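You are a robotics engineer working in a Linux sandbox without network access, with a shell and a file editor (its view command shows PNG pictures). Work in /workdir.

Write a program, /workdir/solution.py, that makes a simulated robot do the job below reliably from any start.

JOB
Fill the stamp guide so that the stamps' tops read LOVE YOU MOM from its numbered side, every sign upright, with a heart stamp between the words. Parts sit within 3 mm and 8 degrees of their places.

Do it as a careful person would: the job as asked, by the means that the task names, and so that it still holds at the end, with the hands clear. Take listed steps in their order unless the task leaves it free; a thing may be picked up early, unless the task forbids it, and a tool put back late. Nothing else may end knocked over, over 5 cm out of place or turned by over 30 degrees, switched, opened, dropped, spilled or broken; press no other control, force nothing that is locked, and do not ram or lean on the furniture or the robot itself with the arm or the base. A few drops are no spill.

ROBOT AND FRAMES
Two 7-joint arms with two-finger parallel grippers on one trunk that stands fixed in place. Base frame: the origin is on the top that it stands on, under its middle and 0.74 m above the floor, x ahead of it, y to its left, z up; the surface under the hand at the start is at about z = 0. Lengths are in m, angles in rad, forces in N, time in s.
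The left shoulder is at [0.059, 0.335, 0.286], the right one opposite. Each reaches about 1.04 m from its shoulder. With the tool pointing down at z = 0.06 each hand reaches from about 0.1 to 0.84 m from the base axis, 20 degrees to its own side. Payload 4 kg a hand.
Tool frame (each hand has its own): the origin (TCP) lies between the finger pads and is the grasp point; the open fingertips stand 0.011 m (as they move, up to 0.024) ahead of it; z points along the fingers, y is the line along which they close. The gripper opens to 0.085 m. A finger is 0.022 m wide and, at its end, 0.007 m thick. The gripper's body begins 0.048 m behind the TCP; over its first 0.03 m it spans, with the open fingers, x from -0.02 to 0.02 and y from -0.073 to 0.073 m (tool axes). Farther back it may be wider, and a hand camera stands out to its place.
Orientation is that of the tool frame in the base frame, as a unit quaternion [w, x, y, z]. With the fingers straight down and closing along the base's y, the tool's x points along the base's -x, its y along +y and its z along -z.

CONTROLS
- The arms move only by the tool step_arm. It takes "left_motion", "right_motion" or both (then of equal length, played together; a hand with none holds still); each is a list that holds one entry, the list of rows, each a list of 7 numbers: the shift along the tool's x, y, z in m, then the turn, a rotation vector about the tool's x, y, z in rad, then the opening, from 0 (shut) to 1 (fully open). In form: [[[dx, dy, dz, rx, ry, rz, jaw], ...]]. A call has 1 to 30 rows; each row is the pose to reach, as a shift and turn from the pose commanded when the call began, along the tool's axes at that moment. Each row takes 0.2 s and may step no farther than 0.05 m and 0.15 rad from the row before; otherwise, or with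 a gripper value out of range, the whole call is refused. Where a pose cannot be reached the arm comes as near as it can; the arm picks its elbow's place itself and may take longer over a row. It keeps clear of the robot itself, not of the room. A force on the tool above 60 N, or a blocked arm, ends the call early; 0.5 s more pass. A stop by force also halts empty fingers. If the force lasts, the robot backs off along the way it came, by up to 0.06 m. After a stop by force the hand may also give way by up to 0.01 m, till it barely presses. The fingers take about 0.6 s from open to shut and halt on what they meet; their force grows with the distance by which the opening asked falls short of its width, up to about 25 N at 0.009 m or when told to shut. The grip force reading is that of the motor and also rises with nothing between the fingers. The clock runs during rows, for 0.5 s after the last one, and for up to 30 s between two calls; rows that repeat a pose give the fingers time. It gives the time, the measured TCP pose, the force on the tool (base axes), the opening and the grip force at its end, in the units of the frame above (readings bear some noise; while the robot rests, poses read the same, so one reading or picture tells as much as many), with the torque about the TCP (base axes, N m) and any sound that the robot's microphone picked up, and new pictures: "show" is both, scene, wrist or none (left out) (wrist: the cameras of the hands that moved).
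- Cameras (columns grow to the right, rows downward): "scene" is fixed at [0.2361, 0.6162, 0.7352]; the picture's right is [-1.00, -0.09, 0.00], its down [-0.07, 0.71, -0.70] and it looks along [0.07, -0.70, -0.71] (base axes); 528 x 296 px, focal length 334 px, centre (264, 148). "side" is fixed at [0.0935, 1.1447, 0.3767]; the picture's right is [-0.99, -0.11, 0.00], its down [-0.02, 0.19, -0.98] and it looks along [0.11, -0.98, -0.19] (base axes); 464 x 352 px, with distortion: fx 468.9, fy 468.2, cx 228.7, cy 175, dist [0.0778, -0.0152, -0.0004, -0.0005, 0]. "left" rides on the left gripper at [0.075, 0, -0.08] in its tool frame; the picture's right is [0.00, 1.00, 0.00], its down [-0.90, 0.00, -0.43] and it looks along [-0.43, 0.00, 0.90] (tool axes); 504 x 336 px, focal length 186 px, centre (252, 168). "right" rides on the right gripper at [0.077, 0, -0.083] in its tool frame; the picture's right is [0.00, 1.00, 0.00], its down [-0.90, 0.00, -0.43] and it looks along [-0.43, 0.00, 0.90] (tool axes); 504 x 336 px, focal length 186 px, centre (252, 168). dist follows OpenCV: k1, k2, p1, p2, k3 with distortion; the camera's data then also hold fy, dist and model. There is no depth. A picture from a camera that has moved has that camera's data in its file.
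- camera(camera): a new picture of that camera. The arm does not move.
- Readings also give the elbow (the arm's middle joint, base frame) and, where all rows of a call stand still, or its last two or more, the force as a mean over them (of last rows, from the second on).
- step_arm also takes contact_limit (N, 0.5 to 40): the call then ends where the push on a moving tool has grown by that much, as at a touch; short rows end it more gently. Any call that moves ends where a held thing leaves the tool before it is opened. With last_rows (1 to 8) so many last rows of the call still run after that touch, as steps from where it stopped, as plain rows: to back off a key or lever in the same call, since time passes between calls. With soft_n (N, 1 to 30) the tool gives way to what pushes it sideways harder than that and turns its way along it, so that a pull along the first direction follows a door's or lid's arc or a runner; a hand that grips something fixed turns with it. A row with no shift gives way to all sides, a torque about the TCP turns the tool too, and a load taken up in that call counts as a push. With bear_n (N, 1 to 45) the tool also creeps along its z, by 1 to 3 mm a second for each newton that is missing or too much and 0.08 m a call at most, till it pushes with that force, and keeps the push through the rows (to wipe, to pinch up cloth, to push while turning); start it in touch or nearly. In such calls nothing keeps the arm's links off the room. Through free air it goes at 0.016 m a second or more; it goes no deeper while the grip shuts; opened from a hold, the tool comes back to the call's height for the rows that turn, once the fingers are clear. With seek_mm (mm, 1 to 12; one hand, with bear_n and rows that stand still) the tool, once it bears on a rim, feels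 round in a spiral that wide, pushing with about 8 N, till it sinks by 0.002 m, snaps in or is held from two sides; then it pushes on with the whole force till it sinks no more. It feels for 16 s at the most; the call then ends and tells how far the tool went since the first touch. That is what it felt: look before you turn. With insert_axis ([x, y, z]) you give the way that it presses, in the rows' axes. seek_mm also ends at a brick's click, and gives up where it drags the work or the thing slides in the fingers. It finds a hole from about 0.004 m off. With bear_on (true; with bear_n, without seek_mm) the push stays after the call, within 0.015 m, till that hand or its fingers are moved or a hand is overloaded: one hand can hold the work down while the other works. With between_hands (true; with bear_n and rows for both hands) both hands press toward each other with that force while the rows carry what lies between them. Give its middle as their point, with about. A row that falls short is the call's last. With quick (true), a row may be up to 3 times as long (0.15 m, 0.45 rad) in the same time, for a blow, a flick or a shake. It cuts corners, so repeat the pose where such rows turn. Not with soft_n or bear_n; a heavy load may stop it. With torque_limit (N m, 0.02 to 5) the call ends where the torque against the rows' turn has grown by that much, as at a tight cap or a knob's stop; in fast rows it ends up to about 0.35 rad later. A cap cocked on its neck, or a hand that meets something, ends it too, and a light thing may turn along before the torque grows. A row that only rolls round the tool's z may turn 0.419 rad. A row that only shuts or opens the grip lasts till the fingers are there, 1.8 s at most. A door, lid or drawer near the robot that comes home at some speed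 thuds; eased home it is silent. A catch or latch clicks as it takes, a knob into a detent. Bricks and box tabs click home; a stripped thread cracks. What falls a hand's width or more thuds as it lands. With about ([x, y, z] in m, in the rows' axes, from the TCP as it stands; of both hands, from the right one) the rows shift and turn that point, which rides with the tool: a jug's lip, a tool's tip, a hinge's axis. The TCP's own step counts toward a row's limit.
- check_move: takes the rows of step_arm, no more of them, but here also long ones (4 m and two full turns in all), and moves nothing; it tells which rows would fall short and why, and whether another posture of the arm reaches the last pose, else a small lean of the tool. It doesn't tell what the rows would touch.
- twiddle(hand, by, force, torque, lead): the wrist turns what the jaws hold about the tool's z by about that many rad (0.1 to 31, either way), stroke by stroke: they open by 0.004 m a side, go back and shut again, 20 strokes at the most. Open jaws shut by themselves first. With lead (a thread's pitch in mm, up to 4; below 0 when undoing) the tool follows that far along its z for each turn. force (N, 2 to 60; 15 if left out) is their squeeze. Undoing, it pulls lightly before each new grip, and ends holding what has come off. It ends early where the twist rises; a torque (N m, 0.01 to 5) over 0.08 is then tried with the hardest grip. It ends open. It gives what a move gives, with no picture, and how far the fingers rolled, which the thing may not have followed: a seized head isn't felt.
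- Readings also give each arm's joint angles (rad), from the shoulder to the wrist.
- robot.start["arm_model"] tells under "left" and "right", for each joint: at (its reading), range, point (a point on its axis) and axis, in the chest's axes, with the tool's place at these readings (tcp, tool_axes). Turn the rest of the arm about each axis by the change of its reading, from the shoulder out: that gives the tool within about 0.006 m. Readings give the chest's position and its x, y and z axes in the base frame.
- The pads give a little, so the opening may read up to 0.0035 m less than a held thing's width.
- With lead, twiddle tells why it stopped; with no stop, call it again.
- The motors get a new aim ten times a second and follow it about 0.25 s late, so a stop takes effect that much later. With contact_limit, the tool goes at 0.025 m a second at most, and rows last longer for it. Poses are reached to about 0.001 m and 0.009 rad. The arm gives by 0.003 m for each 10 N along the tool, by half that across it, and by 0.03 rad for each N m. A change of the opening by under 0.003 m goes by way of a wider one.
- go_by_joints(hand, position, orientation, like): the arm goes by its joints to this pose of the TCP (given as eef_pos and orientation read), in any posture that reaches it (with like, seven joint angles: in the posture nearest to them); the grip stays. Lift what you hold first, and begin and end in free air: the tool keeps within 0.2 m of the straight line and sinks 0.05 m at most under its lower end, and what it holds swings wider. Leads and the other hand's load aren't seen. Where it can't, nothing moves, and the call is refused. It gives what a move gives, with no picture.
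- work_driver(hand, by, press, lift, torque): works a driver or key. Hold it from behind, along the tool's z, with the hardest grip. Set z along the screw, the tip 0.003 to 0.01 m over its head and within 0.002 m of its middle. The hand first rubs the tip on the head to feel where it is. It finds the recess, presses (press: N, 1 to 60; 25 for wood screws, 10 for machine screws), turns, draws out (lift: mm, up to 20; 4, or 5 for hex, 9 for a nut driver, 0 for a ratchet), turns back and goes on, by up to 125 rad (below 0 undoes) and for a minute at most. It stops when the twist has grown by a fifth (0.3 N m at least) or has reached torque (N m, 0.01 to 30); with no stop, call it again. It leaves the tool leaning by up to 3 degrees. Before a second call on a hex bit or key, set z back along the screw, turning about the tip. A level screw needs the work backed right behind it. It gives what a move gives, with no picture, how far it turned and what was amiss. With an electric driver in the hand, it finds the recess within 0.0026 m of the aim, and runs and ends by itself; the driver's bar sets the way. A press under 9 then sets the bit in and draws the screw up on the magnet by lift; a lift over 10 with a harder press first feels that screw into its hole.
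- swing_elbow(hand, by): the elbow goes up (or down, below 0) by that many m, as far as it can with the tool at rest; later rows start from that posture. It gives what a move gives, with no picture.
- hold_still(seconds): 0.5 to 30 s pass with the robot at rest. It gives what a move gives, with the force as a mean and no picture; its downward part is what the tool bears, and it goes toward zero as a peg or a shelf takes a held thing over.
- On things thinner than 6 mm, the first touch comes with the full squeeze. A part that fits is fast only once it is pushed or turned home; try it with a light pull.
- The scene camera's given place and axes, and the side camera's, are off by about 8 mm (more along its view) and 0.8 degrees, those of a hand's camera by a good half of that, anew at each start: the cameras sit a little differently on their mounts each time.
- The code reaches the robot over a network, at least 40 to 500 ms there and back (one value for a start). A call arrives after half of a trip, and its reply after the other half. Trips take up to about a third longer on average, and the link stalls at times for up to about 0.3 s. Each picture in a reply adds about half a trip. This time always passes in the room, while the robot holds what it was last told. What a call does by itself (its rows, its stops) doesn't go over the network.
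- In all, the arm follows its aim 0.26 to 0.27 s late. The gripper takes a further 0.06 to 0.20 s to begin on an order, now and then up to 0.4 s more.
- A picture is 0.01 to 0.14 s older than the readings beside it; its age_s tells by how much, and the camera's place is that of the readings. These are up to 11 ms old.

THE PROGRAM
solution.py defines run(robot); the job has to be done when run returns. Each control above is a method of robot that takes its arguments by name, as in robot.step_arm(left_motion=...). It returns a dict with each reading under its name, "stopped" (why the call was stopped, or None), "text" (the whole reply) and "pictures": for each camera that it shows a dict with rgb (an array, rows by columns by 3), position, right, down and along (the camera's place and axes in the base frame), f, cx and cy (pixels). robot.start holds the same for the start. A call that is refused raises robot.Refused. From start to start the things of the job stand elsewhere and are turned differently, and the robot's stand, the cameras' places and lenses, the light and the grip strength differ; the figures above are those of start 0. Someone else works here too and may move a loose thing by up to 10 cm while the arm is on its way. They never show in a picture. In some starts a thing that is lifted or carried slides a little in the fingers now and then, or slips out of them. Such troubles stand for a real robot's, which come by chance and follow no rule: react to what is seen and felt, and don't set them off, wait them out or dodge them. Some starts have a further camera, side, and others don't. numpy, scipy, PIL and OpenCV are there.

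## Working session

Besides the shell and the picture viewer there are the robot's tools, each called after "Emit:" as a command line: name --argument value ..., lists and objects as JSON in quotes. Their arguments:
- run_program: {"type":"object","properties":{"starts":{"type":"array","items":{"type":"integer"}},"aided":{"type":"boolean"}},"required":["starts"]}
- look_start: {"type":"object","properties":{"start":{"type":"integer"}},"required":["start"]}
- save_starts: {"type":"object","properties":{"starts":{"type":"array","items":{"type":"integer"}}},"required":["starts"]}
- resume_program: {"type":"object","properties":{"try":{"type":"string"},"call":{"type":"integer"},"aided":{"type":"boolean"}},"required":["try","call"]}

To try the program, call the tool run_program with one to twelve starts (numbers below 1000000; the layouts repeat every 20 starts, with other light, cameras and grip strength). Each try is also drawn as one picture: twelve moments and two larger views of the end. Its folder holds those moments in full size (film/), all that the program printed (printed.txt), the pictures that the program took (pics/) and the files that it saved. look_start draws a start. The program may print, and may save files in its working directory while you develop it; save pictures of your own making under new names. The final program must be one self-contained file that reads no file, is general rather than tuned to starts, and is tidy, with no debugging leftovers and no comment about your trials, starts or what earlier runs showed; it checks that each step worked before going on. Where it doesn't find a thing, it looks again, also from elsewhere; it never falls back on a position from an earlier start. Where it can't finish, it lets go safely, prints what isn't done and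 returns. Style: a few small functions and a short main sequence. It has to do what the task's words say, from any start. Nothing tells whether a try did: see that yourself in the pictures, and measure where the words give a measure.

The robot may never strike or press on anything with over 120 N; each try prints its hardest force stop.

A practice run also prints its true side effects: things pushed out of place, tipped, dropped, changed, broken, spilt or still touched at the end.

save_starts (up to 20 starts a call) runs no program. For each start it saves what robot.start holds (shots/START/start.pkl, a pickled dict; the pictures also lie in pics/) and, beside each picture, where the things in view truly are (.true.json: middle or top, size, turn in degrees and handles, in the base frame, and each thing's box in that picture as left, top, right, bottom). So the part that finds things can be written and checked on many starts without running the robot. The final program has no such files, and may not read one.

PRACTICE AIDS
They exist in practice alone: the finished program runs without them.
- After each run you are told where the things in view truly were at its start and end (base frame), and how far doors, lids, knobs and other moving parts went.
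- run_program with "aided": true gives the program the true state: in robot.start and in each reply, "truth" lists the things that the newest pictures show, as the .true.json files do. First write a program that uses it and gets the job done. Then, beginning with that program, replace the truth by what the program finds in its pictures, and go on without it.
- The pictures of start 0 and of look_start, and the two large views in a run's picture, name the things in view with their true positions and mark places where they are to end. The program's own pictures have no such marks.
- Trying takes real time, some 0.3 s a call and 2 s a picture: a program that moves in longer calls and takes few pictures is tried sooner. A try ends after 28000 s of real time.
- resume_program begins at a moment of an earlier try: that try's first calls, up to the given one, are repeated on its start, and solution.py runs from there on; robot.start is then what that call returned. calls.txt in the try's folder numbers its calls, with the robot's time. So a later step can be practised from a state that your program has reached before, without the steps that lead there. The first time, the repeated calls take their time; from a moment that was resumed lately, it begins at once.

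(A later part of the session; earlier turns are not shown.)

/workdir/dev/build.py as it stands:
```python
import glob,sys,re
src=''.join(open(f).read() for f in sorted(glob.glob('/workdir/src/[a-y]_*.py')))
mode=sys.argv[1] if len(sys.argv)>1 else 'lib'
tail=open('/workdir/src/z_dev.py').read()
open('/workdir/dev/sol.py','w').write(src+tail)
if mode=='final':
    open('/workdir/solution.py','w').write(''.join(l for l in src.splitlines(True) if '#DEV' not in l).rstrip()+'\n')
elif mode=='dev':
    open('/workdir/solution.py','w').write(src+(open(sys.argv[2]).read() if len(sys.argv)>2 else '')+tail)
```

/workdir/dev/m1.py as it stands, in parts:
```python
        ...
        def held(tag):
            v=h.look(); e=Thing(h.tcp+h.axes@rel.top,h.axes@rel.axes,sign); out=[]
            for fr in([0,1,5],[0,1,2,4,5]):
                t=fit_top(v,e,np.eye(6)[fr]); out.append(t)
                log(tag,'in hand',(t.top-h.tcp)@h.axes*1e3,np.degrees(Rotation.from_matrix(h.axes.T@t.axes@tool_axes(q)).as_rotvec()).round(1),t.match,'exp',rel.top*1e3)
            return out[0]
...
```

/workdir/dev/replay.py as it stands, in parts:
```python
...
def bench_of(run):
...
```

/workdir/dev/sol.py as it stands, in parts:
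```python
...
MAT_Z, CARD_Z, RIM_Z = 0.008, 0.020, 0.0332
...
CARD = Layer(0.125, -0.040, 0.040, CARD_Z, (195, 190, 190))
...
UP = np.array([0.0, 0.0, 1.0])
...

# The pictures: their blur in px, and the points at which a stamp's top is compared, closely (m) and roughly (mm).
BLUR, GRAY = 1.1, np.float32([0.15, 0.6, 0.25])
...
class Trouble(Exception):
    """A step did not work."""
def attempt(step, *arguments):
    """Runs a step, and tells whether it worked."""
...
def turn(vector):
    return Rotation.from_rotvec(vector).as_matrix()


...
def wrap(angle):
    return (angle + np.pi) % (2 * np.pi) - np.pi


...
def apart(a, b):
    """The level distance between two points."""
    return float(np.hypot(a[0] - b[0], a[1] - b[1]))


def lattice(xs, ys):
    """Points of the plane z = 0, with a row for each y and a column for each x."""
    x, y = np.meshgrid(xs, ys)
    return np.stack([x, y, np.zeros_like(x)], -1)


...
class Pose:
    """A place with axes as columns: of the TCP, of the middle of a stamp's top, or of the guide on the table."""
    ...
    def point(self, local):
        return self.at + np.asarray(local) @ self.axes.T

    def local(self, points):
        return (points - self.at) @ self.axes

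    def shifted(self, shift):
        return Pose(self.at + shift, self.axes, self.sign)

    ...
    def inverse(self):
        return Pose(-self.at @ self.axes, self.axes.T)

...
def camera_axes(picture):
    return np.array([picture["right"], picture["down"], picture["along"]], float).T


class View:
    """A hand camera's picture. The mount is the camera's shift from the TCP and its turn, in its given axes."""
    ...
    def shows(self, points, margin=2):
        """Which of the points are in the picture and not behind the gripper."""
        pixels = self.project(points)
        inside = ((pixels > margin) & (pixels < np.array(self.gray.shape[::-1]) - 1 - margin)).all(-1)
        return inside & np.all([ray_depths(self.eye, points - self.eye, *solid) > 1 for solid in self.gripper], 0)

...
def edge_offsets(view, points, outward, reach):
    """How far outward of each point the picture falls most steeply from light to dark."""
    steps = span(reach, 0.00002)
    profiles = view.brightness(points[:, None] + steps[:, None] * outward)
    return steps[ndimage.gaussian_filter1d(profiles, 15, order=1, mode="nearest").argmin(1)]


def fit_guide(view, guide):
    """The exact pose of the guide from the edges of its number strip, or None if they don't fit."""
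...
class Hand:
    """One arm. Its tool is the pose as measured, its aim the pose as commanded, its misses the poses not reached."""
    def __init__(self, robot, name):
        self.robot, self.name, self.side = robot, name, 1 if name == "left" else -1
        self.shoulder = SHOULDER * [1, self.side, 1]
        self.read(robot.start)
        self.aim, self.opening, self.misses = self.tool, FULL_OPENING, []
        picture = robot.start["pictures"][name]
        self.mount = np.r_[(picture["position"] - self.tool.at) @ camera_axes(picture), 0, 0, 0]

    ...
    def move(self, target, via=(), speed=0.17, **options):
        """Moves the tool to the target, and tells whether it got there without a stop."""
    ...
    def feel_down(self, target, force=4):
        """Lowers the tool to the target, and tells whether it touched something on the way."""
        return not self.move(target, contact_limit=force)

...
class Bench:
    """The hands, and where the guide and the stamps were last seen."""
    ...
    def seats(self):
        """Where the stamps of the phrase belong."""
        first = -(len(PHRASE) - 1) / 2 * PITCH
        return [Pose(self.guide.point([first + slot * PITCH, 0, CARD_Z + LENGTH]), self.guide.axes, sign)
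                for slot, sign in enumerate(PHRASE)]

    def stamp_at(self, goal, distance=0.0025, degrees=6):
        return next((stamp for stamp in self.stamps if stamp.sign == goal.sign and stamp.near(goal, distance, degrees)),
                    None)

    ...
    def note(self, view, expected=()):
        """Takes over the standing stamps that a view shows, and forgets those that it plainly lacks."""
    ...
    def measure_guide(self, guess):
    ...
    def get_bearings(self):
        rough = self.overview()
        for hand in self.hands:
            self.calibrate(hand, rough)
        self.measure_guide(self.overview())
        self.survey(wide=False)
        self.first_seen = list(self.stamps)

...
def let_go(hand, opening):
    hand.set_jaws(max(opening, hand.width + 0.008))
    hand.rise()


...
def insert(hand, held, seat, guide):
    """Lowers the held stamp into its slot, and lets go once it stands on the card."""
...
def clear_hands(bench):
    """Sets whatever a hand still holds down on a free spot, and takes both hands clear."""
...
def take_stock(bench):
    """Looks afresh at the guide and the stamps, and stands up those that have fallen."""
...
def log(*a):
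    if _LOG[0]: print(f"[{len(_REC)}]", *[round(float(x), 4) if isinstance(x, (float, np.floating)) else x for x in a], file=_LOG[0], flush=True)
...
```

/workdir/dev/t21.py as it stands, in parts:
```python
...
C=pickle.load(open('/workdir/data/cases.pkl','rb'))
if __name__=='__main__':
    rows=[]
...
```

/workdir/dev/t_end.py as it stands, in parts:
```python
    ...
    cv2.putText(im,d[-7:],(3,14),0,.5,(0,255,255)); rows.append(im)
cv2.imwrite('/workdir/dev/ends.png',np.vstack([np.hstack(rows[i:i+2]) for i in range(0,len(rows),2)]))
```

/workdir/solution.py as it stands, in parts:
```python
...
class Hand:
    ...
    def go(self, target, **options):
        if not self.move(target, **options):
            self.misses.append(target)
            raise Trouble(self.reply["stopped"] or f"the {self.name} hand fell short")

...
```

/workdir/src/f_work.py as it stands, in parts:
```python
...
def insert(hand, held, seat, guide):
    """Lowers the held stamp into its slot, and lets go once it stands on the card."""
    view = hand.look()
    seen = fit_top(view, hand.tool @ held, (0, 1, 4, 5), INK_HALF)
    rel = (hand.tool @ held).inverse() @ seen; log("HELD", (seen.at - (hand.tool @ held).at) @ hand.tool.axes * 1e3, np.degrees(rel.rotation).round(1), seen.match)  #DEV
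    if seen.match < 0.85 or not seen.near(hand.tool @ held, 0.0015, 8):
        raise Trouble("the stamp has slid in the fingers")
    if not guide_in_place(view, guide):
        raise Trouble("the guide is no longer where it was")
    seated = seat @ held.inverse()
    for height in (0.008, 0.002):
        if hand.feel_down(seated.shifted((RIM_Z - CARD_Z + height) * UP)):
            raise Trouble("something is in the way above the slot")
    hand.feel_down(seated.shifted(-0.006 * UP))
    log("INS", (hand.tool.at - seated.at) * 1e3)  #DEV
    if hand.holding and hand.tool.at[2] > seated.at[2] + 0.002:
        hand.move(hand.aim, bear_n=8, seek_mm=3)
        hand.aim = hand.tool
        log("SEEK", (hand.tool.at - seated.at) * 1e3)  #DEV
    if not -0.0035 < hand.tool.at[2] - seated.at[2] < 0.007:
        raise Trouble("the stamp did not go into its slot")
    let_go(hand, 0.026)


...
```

```bash
cd /workdir && export OMP_NUM_THREADS=1 OPENBLAS_NUM_THREADS=1; cp dev/final_v1.py solution.py; cat > dev/t_when.py <<'E'
import sys,glob,json,cv2,numpy as np
sys.path.insert(0,'/workdir/dev'); import sol,replay
from sol import *
def load(b,f):
    n=f.split('_')[-1][:-4]; h=[h for h in b.hands if h.name==n][0]; h0=Hand(b.f,n)
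    j=json.load(open(f[:-4]+'.json')); j['rgb']=cv2.imread(f)[...,::-1]
    A=camera_axes(j); rel=camera_axes(b.f.start['pictures'][n]).T@h0.tool.axes
    return View(j,Pose(np.array(j['position'])-A@h0.mount[:3],A@rel),0.03,h.mount)
if __name__=='__main__':
  for s in (10,15):
    b=replay.bench_of(f'020_start{s}'); print('start',s,b.guide.at,np.degrees(b.guide.yaw))
    fs=sorted(glob.glob(f'/workdir/runs/019_start{s}/pics/*t.png'))
    for f in fs[12:45]:
        v=load(b,f); edge=b.guide.point(lattice(np.arange(-0.12,-0.07,0.005),[CARD.high])[0]+CARD_Z*UP); edge=edge[v.shows(edge)]
        if len(edge)>5 and apart(v.eye,edge[0])<0.15: print('  ',f.split('/')[-1],v.tool.at.round(3),'edge near slot 1 off by mm',(np.median(edge_offsets(v,edge,b.guide.axes[:,1],0.006))*1e3).round(1))
    v=load(b,fs[-7]); g=fit_guide(v,b.guide); print(' final guide',g.at,np.degrees(g.yaw)); b.guide=g
    for f in fs[-6:]: b.note(load(b,f))
    for seat in b.seats():
        st=b.stamp_at(seat,0.005,10); print('   ',seat.sign,(seat.local(st.at)*1e3).round(1),round(np.degrees(wrap(st.yaw-seat.yaw)),1),end=';')
    print()
E
python3 dev/t_when.py; grep -h -e INS -e HELD -e SEEK runs/020_start1[05]/log.txt | head -8
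```

```text
start 10 [ 0.3507 -0.113   0.    ] -89.8353
   040_right.png [ 0.377 -0.109  0.108] edge near slot 1 off by mm -0.4
   047_left.png [0.362 0.111 0.113] edge near slot 1 off by mm -0.1
   051_right.png [ 0.36  -0.096  0.113] edge near slot 1 off by mm -0.6
   073_left.png [ 0.351 -0.007  0.112] edge near slot 1 off by mm -0.4
   080_left.png [ 0.351 -0.005  0.112] edge near slot 1 off by mm -0.3
   084_left.png [0.378 0.115 0.081] edge near slot 1 off by mm 0.3
   090_left.png [ 0.351 -0.026  0.113] edge near slot 1 off by mm -0.2
   098_left.png [ 0.35  -0.025  0.112] edge near slot 1 off by mm -2.8
   103_right.png [ 0.378 -0.113  0.109] edge near slot 1 off by mm -3.1
   109_left.png [0.356 0.111 0.113] edge near slot 1 off by mm -2.4
   112_right.png [ 0.359 -0.095  0.113] edge near slot 1 off by mm -3.2
   149_right.png [ 0.348 -0.065  0.111] edge near slot 1 off by mm -3.2
   155_right.png [ 0.348 -0.065  0.112] edge near slot 1 off by mm -3.2
   160_left.png [0.371 0.075 0.081] edge near slot 1 off by mm -3.0
   182_right.png [ 0.349 -0.105  0.112] edge near slot 1 off by mm -3.5
   188_right.png [ 0.35  -0.104  0.112] edge near slot 1 off by mm -3.3
 final guide [ 0.3492 -0.113   0.    ] -89.22637354259093
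    L [-1.2 -0.6  0. ] -1.1;    O [-0.8 -0.3  0. ] 0.6;    V [-1.1 -0.3  0. ] -0.0;    E [-1.1 -0.4  0. ] -0.6;    * [-0.2 -0.3  0. ] -0.4;    Y [-1.  -0.4  0. ] 0.8;    O [-0.6 -0.3  0. ] -0.2;    U [-1.3 -0.7  0. ] 0.5;    * [-0.7 -0.2  0. ] 1.2;    M [-1.1 -0.2  0. ] -0.4;    O [-0.4 -0.7  0. ] 0.8;    M [-0.6 -0.7  0. ] 0.2;
start 15 [ 0.3502 -0.0628  0.    ] -90.0453
   040_right.png [ 0.378 -0.061  0.11 ] edge near slot 1 off by mm -0.4
   046_left.png [0.36  0.161 0.111] edge near slot 1 off by mm -0.6
   077_right.png [ 0.378 -0.063  0.108] edge near slot 1 off by mm -0.6
   083_left.png [0.361 0.16  0.114] edge near slot 1 off by mm -0.5
   105_left.png [0.35  0.044 0.111] edge near slot 1 off by mm -0.9
   112_left.png [0.349 0.043 0.115] edge near slot 1 off by mm -0.8
   123_left.png [0.352 0.026 0.112] edge near slot 1 off by mm -0.9
   130_left.png [0.35  0.025 0.113] edge near slot 1 off by mm -0.8
   141_left.png [0.351 0.004 0.113] edge near slot 1 off by mm -0.8
   149_left.png [0.348 0.004 0.112] edge near slot 1 off by mm -2.9
   160_right.png [ 0.351 -0.017  0.112] edge near slot 1 off by mm -1.9
   168_right.png [ 0.348 -0.015  0.113] edge near slot 1 off by mm -2.0
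   173_right.png [ 0.377 -0.063  0.107] edge near slot 1 off by mm -2.5
   178_left.png [0.358 0.16  0.112] edge near slot 1 off by mm -2.5
 final guide [ 0.3486 -0.063   0.    ] -89.53051945791323
    L [-1.1  0.4  0. ] 0.2;    O [0.3 0.3 0. ] 0.1;    V [0.2 0.5 0. ] 0.9;    E [-0.8  0.3  0. ] 0.4;    * [-0.7  0.8  0. ] 0.2;    Y [-0.7  0.5  0. ] 0.3;    O [-0.3  1.2  0. ] -0.0;    U [-1.1  1.3  0. ] 0.0;    * [-0.6  0.7  0. ] 0.1;    M [-1.   0.5  0. ] -0.9;    O [-0.8  1.   0. ] 0.4;    M [-1.   0.2  0. ] 0.2;
[54] HELD [0.4038 0.2412 0.    ] [ 0.  -1.5 -0.2] 0.9757
[57] INS [-0.3213  0.4135 -0.4076]
[68] HELD [-0.1588  0.0523 -0.    ] [-0.  -0.7  0.4] 0.9829
[71] INS [ 0.1188 -0.0538 -0.6947]
[84] HELD [-0.6161  0.1402  0.    ] [-0.  -0.2  0.3] 0.9801
[87] INS [-0.3352  0.1241 -1.0003]
[99] HELD [-0.4205  0.295  -0.    ] [-0.   6.5  0.9] 0.9346
[102] INS [-0.4958  0.0024 -0.8976]
```

```bash
cd /workdir && export OMP_NUM_THREADS=1 OPENBLAS_NUM_THREADS=1; python3 - <<'E'
import cv2,numpy as np
fs=['019_start10/pics/073_left','019_start10/pics/090_left','019_start10/pics/098_left','019_start15/pics/123_left','019_start15/pics/141_left','019_start15/pics/149_left','019_start15/pics/160_right','019_start15/pics/168_right']
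ims=[]
for f in fs:
    im=cv2.resize(cv2.imread(f'runs/{f}.png')[130:260,192:312],None,fx=3,fy=3,interpolation=cv2.INTER_CUBIC); cv2.putText(im,f,(3,380),0,.5,(0,255,255)); ims.append(im)
cv2.imwrite('dev/a.png',np.vstack([np.hstack(ims[:4]),np.hstack(ims[4:])]))
E
for f in runs/01[3-7]*/log.txt runs/020*/log.txt; do grep -e HELD -e INS -e SEEK $f | grep -B1 -A1 SEEK | sed "s|^|$(basename $(dirname $f)) |"; done; grep -h HELD runs/01[4-7]*/log.txt runs/020*/log.txt | python3 -c "
import sys,re,numpy as np
H=np.array([[float(x) for x in re.findall(r'-?\d+\.\d*',l)] for l in sys.stdin]); H=H[H[:,6]>0.85]
print(len(H)); print(np.percentile(abs(H[:,[0,1,4,5]]),[50,90,95,99,100],axis=0).round(2))"
```

```text
014_start22 [472] INS [ 0.1828 -0.4132 12.0961]
014_start22 [473] SEEK [-0.4172  1.5868 -0.7039]
014_start22 [484] HELD [-0.242  -0.2222  0.    ] [0.  0.5 1. ] 0.9825
015_start42 [55] INS [ 0.795  -1.9214 12.1906]
015_start42 [56] SEEK [-0.705   0.6786 -0.5094]
015_start42 [69] HELD [-0.0267 -0.1339  0.    ] [-0.  -0.  -0.1] 0.9774
015_start42 --
015_start42 [224] INS [ 0.0037 -0.5511  8.1964]
015_start42 [225] SEEK [-0.6963  1.0489 -0.5036]
016_start44 [115] INS [ 0.9799 -0.0947 11.5194]
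016_start44 [116] SEEK [-1.2201  0.2053 -0.6806]
016_start44 [128] HELD [-0.0046 -0.1826  0.    ] [ 0.  -0.7 -1.1] 0.9752
016_start44 --
016_start44 [220] INS [ 0.7787  0.7863 11.5948]
016_start44 [221] SEEK [ 0.3787 -1.2137 -0.7052]
016_start44 [236] HELD [-0.7888  0.04   -0.    ] [ 0.  -1.2 -0.4] 0.9755
016_start47 [73] INS [-0.1102 -0.8544  8.624 ]
016_start47 [74] SEEK [ 0.0898  0.5456 -0.676 ]
016_start47 [87] HELD [0.0668 0.1006 0.    ] [-0.  -2.7  0.5] 0.9639
016_start47 --
016_start47 [105] INS [0.2145 0.4364 8.4942]
016_start47 [106] SEEK [-1.4855 -0.3636 -0.7058]
016_start47 [119] HELD [ 0.0103 -0.0815 -0.    ] [-0.  -0.7  0.9] 0.9804
017_start62 [105] INS [ 1.0644  0.0694 10.1998]
017_start62 [106] SEEK [ 2.1644  0.7694 -0.8002]
017_start62 [217] HELD [-0.5365  0.331   0.    ] [-0.  -1.6  1.8] 0.982
230
[[0.2  0.1  0.9  0.4 ]
 [0.58 0.26 3.   1.3 ]
 [0.84 0.32 3.7  1.55]
 [1.59 0.37 5.5  2.17]
 [1.9  0.39 6.5  2.3 ]]
```

View /workdir/dev/a.png

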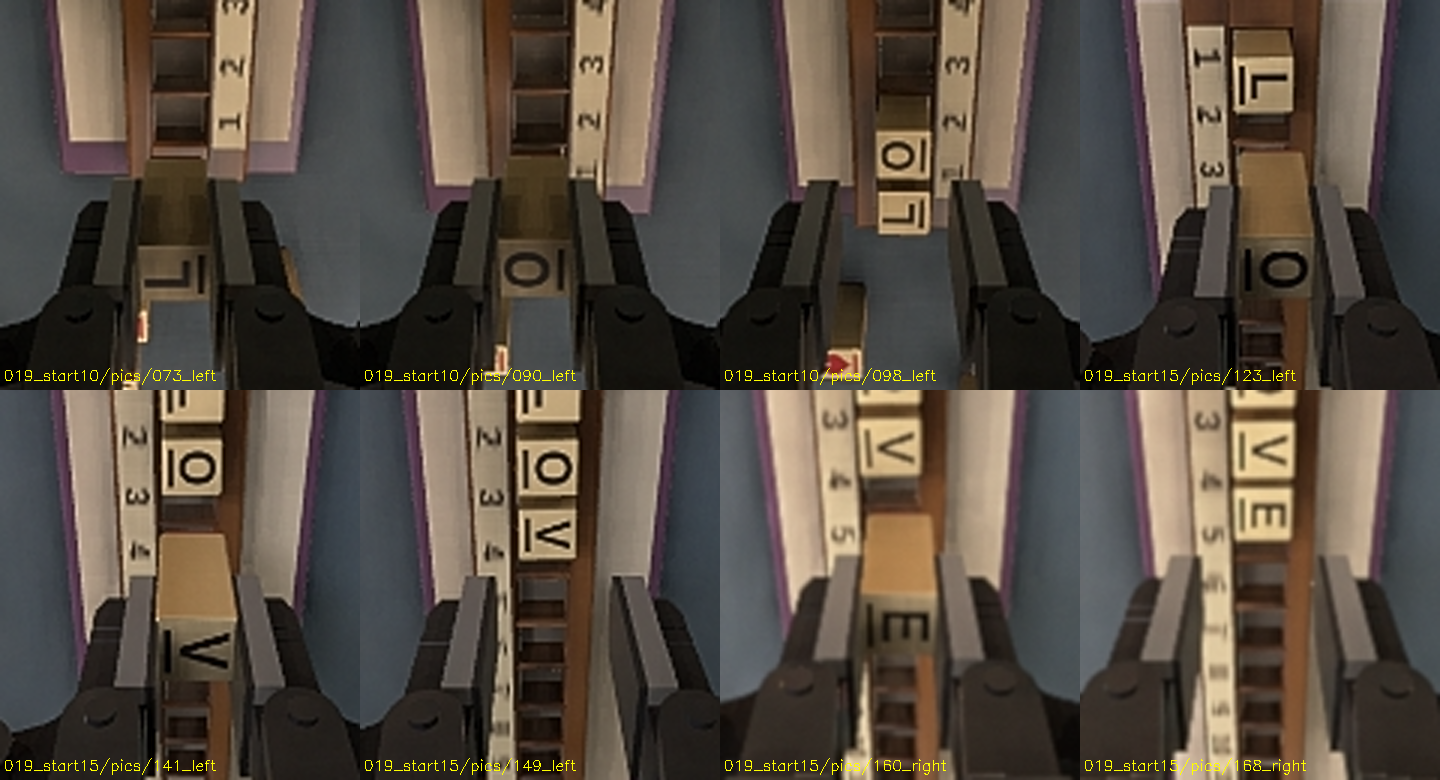

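```bash
cd /workdir && cat > dev/x_seek.py <<'E'

CALL_CAP = 900
_N = [0]
_CFG = [(8, 3), (8, 2), (8, 1.5), (4, 2)]
def insert(hand, held, seat, guide):
    _N[0] += 1; bear, mm = _CFG[_N[0] % 4]
    seated = (seat @ held.inverse()).shifted(0.0015 * turn(_RNG.uniform(0, 6.3) * UP)[:, 0])
    for height in (0.008, 0.002):
        if hand.feel_down(seated.shifted((RIM_Z - CARD_Z + height) * UP)):
            raise Trouble("something is in the way above the slot")
    hand.feel_down(seated.shifted(-0.006 * UP))
    true = (seat @ held.inverse()).at; before = hand.tool.at - true
    if hand.holding and hand.tool.at[2] > seated.at[2] + 0.002:
        hand.move(hand.aim, bear_n=bear, seek_mm=mm)
        hand.aim = hand.tool
    log("XS", bear, mm, (before * 1e3).round(1), ((hand.tool.at - true) * 1e3).round(1))
    if not -0.0035 < hand.tool.at[2] - seated.at[2] < 0.007:
        raise Trouble("no")
    let_go(hand, 0.026)
def run(robot):
    global _RNG
    _RNG = np.random.default_rng(int(robot.start["left_eef_pos"][0] * 1e4))
    bench = Bench(robot)
    bench.get_bearings()
    for k in range(17):
        undone = bench.undone()
        if not undone: break
        old = bench.guide
        if not attempt(bring, bench, next(iter(undone.values()))): take_stock(bench)
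        else: bench.measure_guide(bench.guide)
        ends = [[-.11, 0, 0], [.11, 0, 0]]
        log("XG", (np.linalg.norm(old.point(ends) - bench.guide.point(ends), axis=1).max() * 1e3).round(1))
    clear_hands(bench)
E
python3 dev/build.py dev dev/x_seek.py
```

```text
(no output)
```

Emit:
run_program --starts '[11,12,13,14]' --aided true

```text
start 11: the program ran to its end; ended at 1646 s after 547 calls; force stops 0; side effects: none; picture: runs/021_start11/film.png
truly, at the start (base frame, m): letter stamp middle [0.43, 0.127, 0.027], turned 90.0 degrees; letter stamp middle [0.31, -0.253, 0.027], turned -87.0 degrees; letter stamp middle [0.43, 0.237, 0.027], turned 83.0 degrees; letter stamp middle [0.43, -0.253, 0.027], turned -84.0 degrees; heart stamp middle [0.37, 0.127, 0.027], turned -90.0 degrees; letter stamp middle [0.446, -0.362, 0.027], turned -87.0 degrees; letter stamp middle [0.32, 0.222, 0.027], turned 124.0 degrees; letter stamp middle [0.31, -0.363, 0.027], turned -6.0 degrees; heart stamp middle [0.444, 0.18, 0.027], turned -134.0 degrees; letter stamp middle [0.386, -0.292, 0.027], turned -168.0 degrees; letter stamp middle [0.379, 0.188, 0.027], turned 138.0 degrees; letter stamp middle [0.31, 0.127, 0.027], turned 6.0 degrees; letter t stamp middle [0.43, -0.308, 0.027], turned 3.0 degrees; letter r stamp middle [0.37, -0.253, 0.027], turned 172.0 degrees; letter n stamp middle [0.37, 0.237, 0.027], turned -82.0 degrees; letter s stamp middle [0.37, -0.363, 0.027], turned -97.0 degrees
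truly, at the end (base frame, m): letter stamp middle [0.35, 0.047, 0.039], turned -90.0 degrees; letter stamp middle [0.351, -0.072, 0.039], turned -90.0 degrees; letter stamp middle [0.35, 0.008, 0.039], turned -90.0 degrees; letter stamp middle [0.35, -0.013, 0.039], turned -90.0 degrees; heart stamp middle [0.351, -0.032, 0.039], turned -91.0 degrees; letter stamp middle [0.35, -0.053, 0.039], turned -90.0 degrees; letter stamp middle [0.35, -0.153, 0.039], turned -90.0 degrees; letter stamp middle [0.351, -0.093, 0.039], turned -90.0 degrees; heart stamp middle [0.35, -0.113, 0.039], turned -92.0 degrees; letter stamp middle [0.351, -0.133, 0.039], turned -90.0 degrees; letter stamp middle [0.351, 0.028, 0.039], turned -89.0 degrees; letter stamp middle [0.35, -0.173, 0.039], turned -90.0 degrees; letter s stamp middle [0.37, -0.363, 0.027], turned -97.0 degrees; letter t stamp middle [0.43, -0.308, 0.027], turned 3.0 degrees; pink t-shirt middle [0.326, 0.477, 0.032], its own corners (two of the hem, then the upper outer ends) [[0.24, 0.462, 0.002], [0.318, 0.481, 0.001], [0.374, 0.378, 0.001], [0.269, 0.55, 0.001]], the middle of its top edge [0.415, 0.449, 0.002], 20% lying open; letter d stamp middle [0.31, -0.308, 0.027], turned 89.0 degrees
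A step did not work: stopped in row 18 (left hand): the held thing left the tool; the commanded pose is now the measured one
A step did not work: something is in the way above the slot

start 12: the program ran to its end; ended at 812 s after 310 calls; force stops 0; side effects: none; picture: runs/021_start12/film.png
truly, at the start (base frame, m): letter stamp middle [0.377, 0.197, 0.027], turned 60.0 degrees; letter stamp middle [0.273, -0.223, 0.027], turned -25.0 degrees; letter stamp middle [0.38, 0.287, 0.027], turned 83.0 degrees; letter stamp middle [0.38, -0.203, 0.027], turned -84.0 degrees; heart stamp middle [0.32, 0.177, 0.027], turned -90.0 degrees; letter stamp middle [0.38, -0.313, 0.027], turned -174.0 degrees; letter stamp middle [0.26, 0.27, 0.027], turned 116.0 degrees; letter stamp middle [0.26, -0.313, 0.027], turned -6.0 degrees; heart stamp middle [0.38, 0.232, 0.027], turned -90.0 degrees; letter stamp middle [0.32, -0.258, 0.027], turned -3.0 degrees; letter stamp middle [0.301, 0.216, 0.027], turned 118.0 degrees; letter stamp middle [0.26, 0.177, 0.027], turned 6.0 degrees; letter t stamp middle [0.38, -0.258, 0.027], turned 3.0 degrees; letter r stamp middle [0.32, -0.203, 0.027], turned 172.0 degrees; letter n stamp middle [0.32, 0.287, 0.027], turned -82.0 degrees; letter a stamp middle [0.26, 0.232, 0.027], turned 83.0 degrees
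truly, at the end (base frame, m): letter stamp middle [0.3, 0.097, 0.039], turned -90.0 degrees; letter stamp middle [0.3, -0.023, 0.039], turned -90.0 degrees; letter stamp middle [0.3, 0.057, 0.039], turned -90.0 degrees; letter stamp middle [0.3, 0.038, 0.039], turned -90.0 degrees; heart stamp middle [0.301, 0.017, 0.039], turned -90.0 degrees; letter stamp middle [0.3, -0.002, 0.039], turned -89.0 degrees; letter stamp middle [0.3, -0.103, 0.039], turned -90.0 degrees; letter stamp middle [0.301, -0.043, 0.039], turned -90.0 degrees; heart stamp middle [0.301, -0.063, 0.039], turned -90.0 degrees; letter stamp middle [0.301, -0.083, 0.039], turned -89.0 degrees; letter stamp middle [0.3, 0.077, 0.039], turned -90.0 degrees; letter stamp middle [0.3, -0.123, 0.039], turned -90.0 degrees; letter s stamp middle [0.32, -0.313, 0.027], turned -97.0 degrees; letter t stamp middle [0.38, -0.258, 0.027], turned 3.0 degrees; letter n stamp middle [0.32, 0.287, 0.027], turned -82.0 degrees; pink t-shirt middle [0.276, 0.527, 0.032], its own corners (two of the hem, then the upper outer ends) [[0.19, 0.512, 0.002], [0.268, 0.531, 0.001], [0.324, 0.428, 0.001], [0.219, 0.6, 0.001]], the middle of its top edge [0.365, 0.499, 0.002], 20% lying open

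start 13: the program ran to its end; ended at 848 s after 320 calls; force stops 0; side effects: none; picture: runs/021_start13/film.png
truly, at the start (base frame, m): letter stamp middle [0.367, 0.11, 0.027], turned -175.0 degrees; letter stamp middle [0.26, -0.253, 0.027], turned -87.0 degrees; letter stamp middle [0.38, 0.237, 0.027], turned 83.0 degrees; letter stamp middle [0.38, -0.253, 0.027], turned -84.0 degrees; heart stamp middle [0.32, 0.127, 0.027], turned -90.0 degrees; letter stamp middle [0.362, -0.346, 0.027], turned 179.0 degrees; letter stamp middle [0.26, 0.237, 0.027], turned 100.0 degrees; letter stamp middle [0.258, -0.351, 0.027], turned 91.0 degrees; heart stamp middle [0.38, 0.182, 0.027], turned -90.0 degrees; letter stamp middle [0.32, -0.308, 0.027], turned -3.0 degrees; letter stamp middle [0.335, 0.165, 0.027], turned -170.0 degrees; letter stamp middle [0.26, 0.127, 0.027], turned 6.0 degrees; letter t stamp middle [0.38, -0.308, 0.027], turned 3.0 degrees; letter r stamp middle [0.32, -0.253, 0.027], turned 172.0 degrees; letter s stamp middle [0.32, -0.363, 0.027], turned -97.0 degrees; letter d stamp middle [0.26, -0.308, 0.027], turned 89.0 degrees
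truly, at the end (base frame, m): letter stamp middle [0.3, 0.047, 0.039], turned -90.0 degrees; letter stamp middle [0.3, -0.073, 0.039], turned -90.0 degrees; letter stamp middle [0.3, 0.007, 0.039], turned -89.0 degrees; letter stamp middle [0.3, -0.013, 0.039], turned -90.0 degrees; heart stamp middle [0.3, -0.033, 0.039], turned -90.0 degrees; letter stamp middle [0.3, -0.054, 0.039], turned -90.0 degrees; letter stamp middle [0.3, -0.153, 0.039], turned -90.0 degrees; letter stamp middle [0.3, -0.093, 0.039], turned -89.0 degrees; heart stamp middle [0.301, -0.113, 0.039], turned -90.0 degrees; letter stamp middle [0.3, -0.133, 0.039], turned -89.0 degrees; letter stamp middle [0.3, 0.027, 0.039], turned -90.0 degrees; letter stamp middle [0.3, -0.173, 0.039], turned -91.0 degrees; letter t stamp middle [0.38, -0.308, 0.027], turned 3.0 degrees; letter s stamp middle [0.32, -0.363, 0.027], turned -97.0 degrees; pink t-shirt middle [0.276, 0.477, 0.032], its own corners (two of the hem, then the upper outer ends) [[0.19, 0.462, 0.002], [0.268, 0.481, 0.001], [0.324, 0.378, 0.001], [0.219, 0.55, 0.001]], the middle of its top edge [0.365, 0.449, 0.002], 20% lying open; letter r stamp middle [0.32, -0.253, 0.027], turned 172.0 degrees

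start 14: the program ran to its end; ended at 867 s after 323 calls; force stops 0; side effects: none; picture: runs/021_start14/film.png
truly, at the start (base frame, m): letter stamp middle [0.38, 0.127, 0.027], turned 90.0 degrees; letter stamp middle [0.278, -0.258, 0.027], turned 40.0 degrees; letter stamp middle [0.38, 0.237, 0.027], turned 83.0 degrees; letter stamp middle [0.38, -0.253, 0.027], turned -84.0 degrees; heart stamp middle [0.306, 0.118, 0.027], turned -46.0 degrees; letter stamp middle [0.38, -0.363, 0.027], turned -174.0 degrees; letter stamp middle [0.26, 0.237, 0.027], turned 100.0 degrees; letter stamp middle [0.26, -0.363, 0.027], turned -6.0 degrees; heart stamp middle [0.38, 0.182, 0.027], turned -90.0 degrees; letter stamp middle [0.32, -0.308, 0.027], turned -3.0 degrees; letter stamp middle [0.32, 0.182, 0.027], turned 85.0 degrees; letter stamp middle [0.26, 0.127, 0.027], turned 6.0 degrees; letter t stamp middle [0.38, -0.308, 0.027], turned 3.0 degrees; letter r stamp middle [0.32, -0.253, 0.027], turned 172.0 degrees; letter s stamp middle [0.32, -0.363, 0.027], turned -97.0 degrees; letter n stamp middle [0.32, 0.237, 0.027], turned -82.0 degrees
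truly, at the end (base frame, m): letter stamp middle [0.3, 0.047, 0.039], turned -90.0 degrees; letter stamp middle [0.3, -0.073, 0.039], turned -90.0 degrees; letter stamp middle [0.3, 0.007, 0.039], turned -90.0 degrees; letter stamp middle [0.3, -0.013, 0.039], turned -91.0 degrees; heart stamp middle [0.3, -0.033, 0.039], turned -91.0 degrees; letter stamp middle [0.3, -0.053, 0.039], turned -90.0 degrees; letter stamp middle [0.3, -0.153, 0.039], turned -90.0 degrees; letter stamp middle [0.3, -0.093, 0.039], turned -90.0 degrees; heart stamp middle [0.3, -0.113, 0.039], turned -91.0 degrees; letter stamp middle [0.3, -0.133, 0.039], turned -90.0 degrees; letter stamp middle [0.3, 0.027, 0.039], turned -90.0 degrees; letter stamp middle [0.3, -0.173, 0.039], turned -90.0 degrees; letter t stamp middle [0.38, -0.308, 0.027], turned 3.0 degrees; letter s stamp middle [0.32, -0.363, 0.027], turned -97.0 degrees; pink t-shirt middle [0.276, 0.477, 0.032], its own corners (two of the hem, then the upper outer ends) [[0.19, 0.462, 0.002], [0.268, 0.481, 0.001], [0.324, 0.378, 0.001], [0.219, 0.55, 0.001]], the middle of its top edge [0.365, 0.449, 0.002], 20% lying open; letter r stamp middle [0.32, -0.253, 0.027], turned 172.0 degrees
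```

```bash
cd /workdir && cp dev/final_v1.py solution.py; for f in runs/021*/log.txt; do grep -e XS -e XG $f | grep -A1 XS | grep -v '^--' | sed 's/^\[[0-9]*\] //' | paste - - ; done | sort -k2,2n -k3,3n
```

```text
XS 4 2 [ 0.  -1.9 12.4] [-0.1 -0.3 -0.3]	XG 0.3
XS 4 2 [ 0.9 -0.7  9.2] [-0.2 -0.7 -0.5]	XG 0.5
XS 4 2 [ 1.7  1.5 12.2] [-0.8  0.  -0.4]	XG 0.3
XS 4 2 [-0.   0.9 -0.3] [-0.   0.9 -0.3]	XG 0.3
XS 4 2 [-0.3 -0.   0.9] [-0.3 -0.   0.9]	XG 0.3
XS 4 2 [-0.4  0.2  8.2] [-0.3 -0.5 -0.4]	XG 0.6
XS 4 2 [-0.6 -1.5 11.8] [ 0.4 -0.4 -0.3]	XG 0.2
XS 4 2 [-0.8  0.7 -0.6] [-0.8  0.7 -0.6]	XG 0.3
XS 4 2 [-0.8  1.5 12. ] [-0.5 -0.2 -0.5]	XG 0.6
XS 4 2 [-0.8 -0.5 14.1] [-0.   0.8  1.7]	XG 0.2
XS 4 2 [-2.2 -1.3 12.3] [-0.5  0.1 -0.7]	XG 0.3
XS 8 1.5 [ 0.3 -0.2 -0.6] [ 0.3 -0.2 -0.6]	XG 0.1
XS 8 1.5 [ 0.3 -0.5 -0.5] [ 0.3 -0.5 -0.5]	XG 0.3
XS 8 1.5 [ 0.4 -0.2 -0.9] [ 0.4 -0.2 -0.9]	XG 0.2
XS 8 1.5 [ 0.6 -0.5 -0.7] [ 0.6 -0.5 -0.7]	XG 0.3
XS 8 1.5 [ 1.9  0.5 11.8] [ 0.6  0.4 -0.6]	XG 0.7
XS 8 1.5 [-0.  -0.4 -0.7] [-0.  -0.4 -0.7]	XG 0.2
XS 8 1.5 [-0.2  0.6 -0.4] [-0.2  0.6 -0.4]	XG 0.4
XS 8 1.5 [-0.3  1.5 11.7] [-0.2  0.4 -0.6]	XG 0.4
XS 8 1.5 [-0.3 -0.4 -0.8] [-0.3 -0.4 -0.8]	XG 0.1
XS 8 1.5 [-0.4 -0.1 -0.6] [-0.4 -0.1 -0.6]	XG 0.1
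XS 8 1.5 [-0.7 -0.1 -0.4] [-0.7 -0.1 -0.4]	XG 0.2
XS 8 1.5 [-0.8 -0.4 -0.5] [-0.8 -0.4 -0.5]	XG 0.1
XS 8 1.5 [0.4 0.6 8.3] [ 0.4  0.7 -0.9]	XG 0.3
XS 8 2 [ 0.1  0.1 -1. ] [ 0.1  0.1 -1. ]	XG 0.2
XS 8 2 [ 0.5  0.3 -0.6] [ 0.5  0.3 -0.6]	XG 0.2
XS 8 2 [ 0.5 -1.1  9.9] [ 0.5 -0.5 -0.9]	XG 0.3
XS 8 2 [ 0.9  0.6 -0.4] [ 0.9  0.6 -0.4]	XG 0.1
XS 8 2 [ 1.2  0.4 11.9] [ 0.2  0.9 -0.7]	XG 0.4
XS 8 2 [ 1.6 -1.  11.5] [ 0.5 -1.1 -1. ]	XG 0.4
XS 8 2 [ 1.8  0.  11.9] [ 0.5 -0.8 -0.7]	XG 0.5
XS 8 2 [-0.2 -0.8 -0.5] [-0.2 -0.8 -0.5]	XG 0.4
XS 8 2 [-0.3 -0.3 -0.7] [-0.3 -0.3 -0.7]	XG 0.3
XS 8 2 [-0.4  0.  -0.5] [-0.4  0.  -0.5]	XG 0.2
XS 8 2 [-0.5 -0.2 -0.7] [-0.5 -0.2 -0.7]	XG 0.3
XS 8 2 [-0.6  0.4 -1. ] [-0.6  0.4 -1. ]	XG 0.4
XS 8 2 [-0.6  1.5 10.4] [-0.6  0.8 -0.7]	XG 0.3
XS 8 3 [ 0.4  2.1 15. ] [-1.2  0.2  1.7]	XG 0.2
XS 8 3 [ 0.8 -1.4 14.3] [0.3 0.6 1.5]	XG 0.3
XS 8 3 [-0.   1.6 11.9] [-0.3  0.4 -0.4]	XG 0.2
XS 8 3 [-0.1  0.1 -0.7] [-0.1  0.1 -0.7]	XG 0.2
XS 8 3 [-0.1  1.1 -0.7] [-0.1  1.1 -0.7]	XG 0.1
XS 8 3 [-0.3 -0.6 -0.4] [-0.3 -0.6 -0.4]	XG 0.1
XS 8 3 [-0.3 -2.  14.5] [-0.5 -1.1  1.7]	XG 0.3
XS 8 3 [-0.6  0.1 -0.3] [-0.6  0.1 -0.3]	XG 0.3
XS 8 3 [-0.6 -0.7 11.4] [ 0.7  1.5 -0.4]	XG 0.2
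XS 8 3 [-0.7  0.9  9.3] [ 0.6 -0.  -0.4]	XG 0.1
XS 8 3 [-1.2  0.6  9. ] [-0.2 -1.4 -0.3]	XG 0.6
XS 8 3 [-1.6 -0.3  9.8] [-0.1 -1.5 -0.7]	XG 0.8
```

```bash
cd /workdir && grep -v -e ' mv ' -e ' see ' -e XS -e XG -e 'changed by as much' runs/021_start11/log.txt | awk '/left the tool/{f=1} f' | cut -c1-190 | head -60
```

```text
[72]   ## step_arm stopped in row 18 (left hand): the held thing left the tool; the commanded pose is now the measured one []
[72] TROUBLE stopped in row 18 (left hand): the held thing left the tool; the commanded pose is now the measured one
[77] guide [ 0.3502 -0.0633  0.    ] -90.0094 len -0.28 res 0.06
[82]   PRIOR O [0.3197 0.2222 0.046 ] 0.9913
[91] survey 17 DUTYSMREOL*M*NVAO
[91] stray [0.4283 0.0107 0.022 ] 0.8984
[104] fit_stray flat [0.426  0.0095 0.016  2.957  1.5708 0.    ] -1470.4521 free [ 0.4258  0.01    0.0181  3.0162  1.5794 -0.2493] -1518.086 0.936 red -0.246
[104] PICK  [0.4447 0.006  0.016 ] 169.4254 left open 0.03 lean [ 0.    0.   -0.    2.96] goal [ 0.4498 -0.0098  0.016 ]
[120] guide [ 0.3501 -0.0629  0.    ] -89.9521 len -0.04 res 0.06
[134] survey 17 YUTDSMEROL*OM*NVA
[134] stray [0.4381 0.0051 0.022 ] 0.8846
[140]   PRIOR L [0.3494 0.0466 0.058 ] 0.9851
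[147] fit_stray flat [0.4394 0.006  0.016  2.0896 1.5708 0.    ] -1550.3367 free [0.4395 0.0064 0.0179 2.1005 1.5788 0.0018] -1594.9224 0.9334 red -0.2247
[148] PICK  [ 0.4488 -0.0105  0.016 ] 119.7228 right open 0.03 lean [ 0.76  0.43 -0.   -1.05] goal [ 0.4501 -0.0129  0.046 ]
[164] guide [ 0.35   -0.0629  0.    ] -90.032 len -0.16 res 0.08
[178] survey 18 TDUYSMEOROL*M*ANOV
[178] PICK O [ 0.4503 -0.0115  0.046 ] -89.7822 right open 0.03 lean [ 0.   -0.    0.   -1.57] goal [0.35   0.0271 0.058 ]
[189]   ## step_arm None ['the right tool went since the first touch: [0.0, -0.0001, 0.0]']
[195] guide [ 0.3502 -0.0629  0.    ] -90.0017 len -0.12 res 0.083
[196] PICK V [0.4302 0.237  0.046 ] 83.0296 left open 0.03 lean [ 0.   -0.    0.   -1.69] goal [0.3502 0.0071 0.058 ]
[215] guide [ 0.3503 -0.0627  0.    ] -90.0505 len 0.12 res 0.0809
[215] PICK E [ 0.4297 -0.2527  0.046 ] -84.4328 right open 0.03 lean [ 0.   -0.    0.   -1.47] goal [ 0.3504 -0.0127  0.058 ]
[226]   ## step_arm stopped in row 2 (right hand): it sank and bears again, or is held from two sides; the commanded pose is now the measured one ['the right tool went since the first touch:
[232] guide [ 0.3504 -0.0629  0.    ] -90.0629 len 0.16 res 0.08
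[233] PICK * [0.3699 0.127  0.046 ] -89.5932 left open 0.03 lean [ 0.   -0.    0.    1.58] goal [ 0.3505 -0.0329  0.058 ]
[244]   ## step_arm None ['the left tool went since the first touch: [-0.0001, 0.0001, 0.0]']
[251] guide [ 0.3507 -0.0626  0.    ] -90.0967 len -0.46 res 0.04
[251] PICK Y [ 0.4457 -0.3618  0.046 ] -87.0361 right open 0.03 lean [ 0.   -0.    0.   -1.52] goal [ 0.3507 -0.0526  0.058 ]
[267] guide [ 0.3506 -0.0626  0.    ] -90.0242 len 0.1 res 0.06
[267] PICK O [ 0.3107 -0.2526  0.046 ] -86.487 right open 0.03 lean [ 0.   -0.    0.   -1.51] goal [ 0.3506 -0.0726  0.058 ]
[275]   ## step_arm stopped in row 1 (right hand): the held thing left the tool; the commanded pose is now the measured one []
[275] TROUBLE something is in the way above the slot
[279] guide [ 0.3505 -0.0627  0.    ] -90.1005 len -0.02 res 0.08
[293] survey 17 DTUMSR*YVOLEOM*NA
[293] stray [ 0.2925 -0.0766  0.022 ] 0.891
[305] fit_stray flat [ 0.2952 -0.075   0.016   3.1414  1.5708  0.    ] -1389.2101 free [ 0.2948 -0.0759  0.0248  0.0104  1.1598 -0.2188] -1650.2984 0.8573 red -0.314
[305] PICK Y [ 0.3498 -0.0531  0.058 ] -89.3668 right open 0.03 lean [ 0.   -0.    0.   -1.56] goal [ 0.4405 -0.0529  0.046 ]
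[322] guide [ 0.3504 -0.0629  0.    ] -90.0588 len -0.18 res 0.06
[336] survey 17 TMUDSR*YLEVOM*NAO
[336] stray [ 0.2924 -0.0768  0.022 ] 0.9006
[348] fit_stray flat [ 0.2963 -0.0759  0.016   3.1349  1.5708  0.    ] -1388.8898 free [ 0.2955 -0.0753  0.022   3.1455  1.6998 -0.1882] -1577.777 0.8533 red 0.2574
[349] PICK  [ 0.2767 -0.0754  0.0195] -178.3741 left open 0.023 lean [ 0.19 -0.3   0.    3.14] goal [ 0.2604 -0.0538  0.016 ]
[365] guide [ 0.3505 -0.0628  0.    ] -90.1072 len -0.32 res 0.06
[379] survey 17 TMDUSR*YLVEOOMA*N
[379] stray [ 0.2625 -0.0726  0.022 ] 0.913
[391] fit_stray flat [ 0.2604 -0.0745  0.016   1.5667  1.5708  0.    ] -1618.5345 free [ 0.2609 -0.0749  0.017   4.7333  1.5602  0.0991] -1628.2269 0.9471 red 0.236
[391] PICK  [ 0.2605 -0.0555  0.016 ] 89.7638 right open 0.03 lean [-0.7   0.    0.   -1.57] goal [ 0.2504 -0.1026  0.046 ]
[407] guide [ 0.3502 -0.0628  0.    ] -90.0499 len -0.2 res 0.08
[412]   PRIOR O [0.3201 0.2221 0.046 ] 0.9878
[421] survey 18 SUTMDR*YOOLEVM*NAO
[421] PICK Y [ 0.4401 -0.0534  0.046 ] -149.4785 right open 0.03 lean [ 0.   -0.    0.   -2.61] goal [ 0.3502 -0.0528  0.058 ]
[437] guide [ 0.3503 -0.0628  0.    ] -90.0743 len -0.24 res 0.04
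[437] PICK O [ 0.2516 -0.1032  0.046 ] -119.2561 right open 0.03 lean [ 0.   -0.    0.   -2.08] goal [ 0.3503 -0.0728  0.058 ]
[453] guide [ 0.3503 -0.0627  0.    ] -90.0624 len -0.04 res 0.0569
[453] PICK U [ 0.3104 -0.3627  0.046 ] -5.8159 right open 0.03 lean [ 0.   -0.    0.    3.04] goal [ 0.3502 -0.0927  0.058 ]
[470] guide [ 0.3505 -0.0628  0.    ] -90.0869 len -0.08 res 0.12
[472] PICK * [0.4444 0.1802 0.046 ] -133.7749 left open 0.03 lean [ 0.   -0.    0.    0.81] goal [ 0.3504 -0.1128  0.058 ]
[483]   ## step_arm None ['the left tool went since the first touch: [0.0006, 0.0002, 0.0]']
[490] guide [ 0.3504 -0.0628  0.    ] -90.1234 len -0.2 res 0.0616
[490] PICK M [ 0.3862 -0.2917  0.046 ] -167.266 right open 0.023 lean [ 0.   -0.    0.   -2.92] goal [ 0.3502 -0.1328  0.058 ]
```

```bash
cd /workdir && export OMP_NUM_THREADS=1 OPENBLAS_NUM_THREADS=1; cat > /tmp/e.py <<'E'
import sys; sys.path.insert(0,'/workdir/dev'); from ed import sub
sub('f_work.py','''        if hand.feel_down(seated.shifted((RIM_Z - CARD_Z + height) * UP)):
            raise Trouble("something is in the way above the slot")
''','''        hand.go(seated.shifted((RIM_Z - CARD_Z + height) * UP), contact_limit=4)
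''')
sub('f_work.py','bear_n=8, seek_mm=3','bear_n=5, seek_mm=2')
E
python3 /tmp/e.py; python3 dev/build.py final; python3 dev/lint.py; grep -n "feel_down" solution.py; grep -n -A22 "^def insert" solution.py; python3 -c "import solution"; cp solution.py dev/final_v2.py
```

```text
unused set()
unread attrs {'pose_at'}
long [] lines 1110
638:    def feel_down(self, target, force=4):
996:    hand.feel_down(tool.shifted(-0.005 * UP))
1011:    hand.feel_down(seated.shifted(-0.006 * UP))
1074:            hand.feel_down(hand.aim.at_height(MAT_Z + TIPS - 0.005))
1000:def insert(hand, held, seat, guide):
1001-    """Lowers the held stamp into its slot, and lets go once it stands on the card."""
1002-    view = hand.look()
1003-    seen = fit_top(view, hand.tool @ held, (0, 1, 4, 5), INK_HALF)
1004-    if seen.match < 0.85 or not seen.near(hand.tool @ held, 0.0015, 8):
1005-        raise Trouble("the stamp has slid in the fingers")
1006-    if not guide_in_place(view, guide):
1007-        raise Trouble("the guide is no longer where it was")
1008-    seated = seat @ held.inverse()
1009-    for height in (0.008, 0.002):
1010-        hand.go(seated.shifted((RIM_Z - CARD_Z + height) * UP), contact_limit=4)
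1011-    hand.feel_down(seated.shifted(-0.006 * UP))
1012-    if hand.holding and hand.tool.at[2] > seated.at[2] + 0.002:
1013-        hand.move(hand.aim, bear_n=5, seek_mm=2)
1014-        hand.aim = hand.tool
1015-    if not -0.0035 < hand.tool.at[2] - seated.at[2] < 0.007:
1016-        raise Trouble("the stamp did not go into its slot")
1017-    let_go(hand, 0.026)
1018-
1019-
1020-def stop_over(bench, wanted):
1021-    """Moves a stamp to a free spot, where it can be gripped in a better way; failing that, one that hems it in."""
1022-    middle = wanted.point(-LENGTH / 2 * UP)
```

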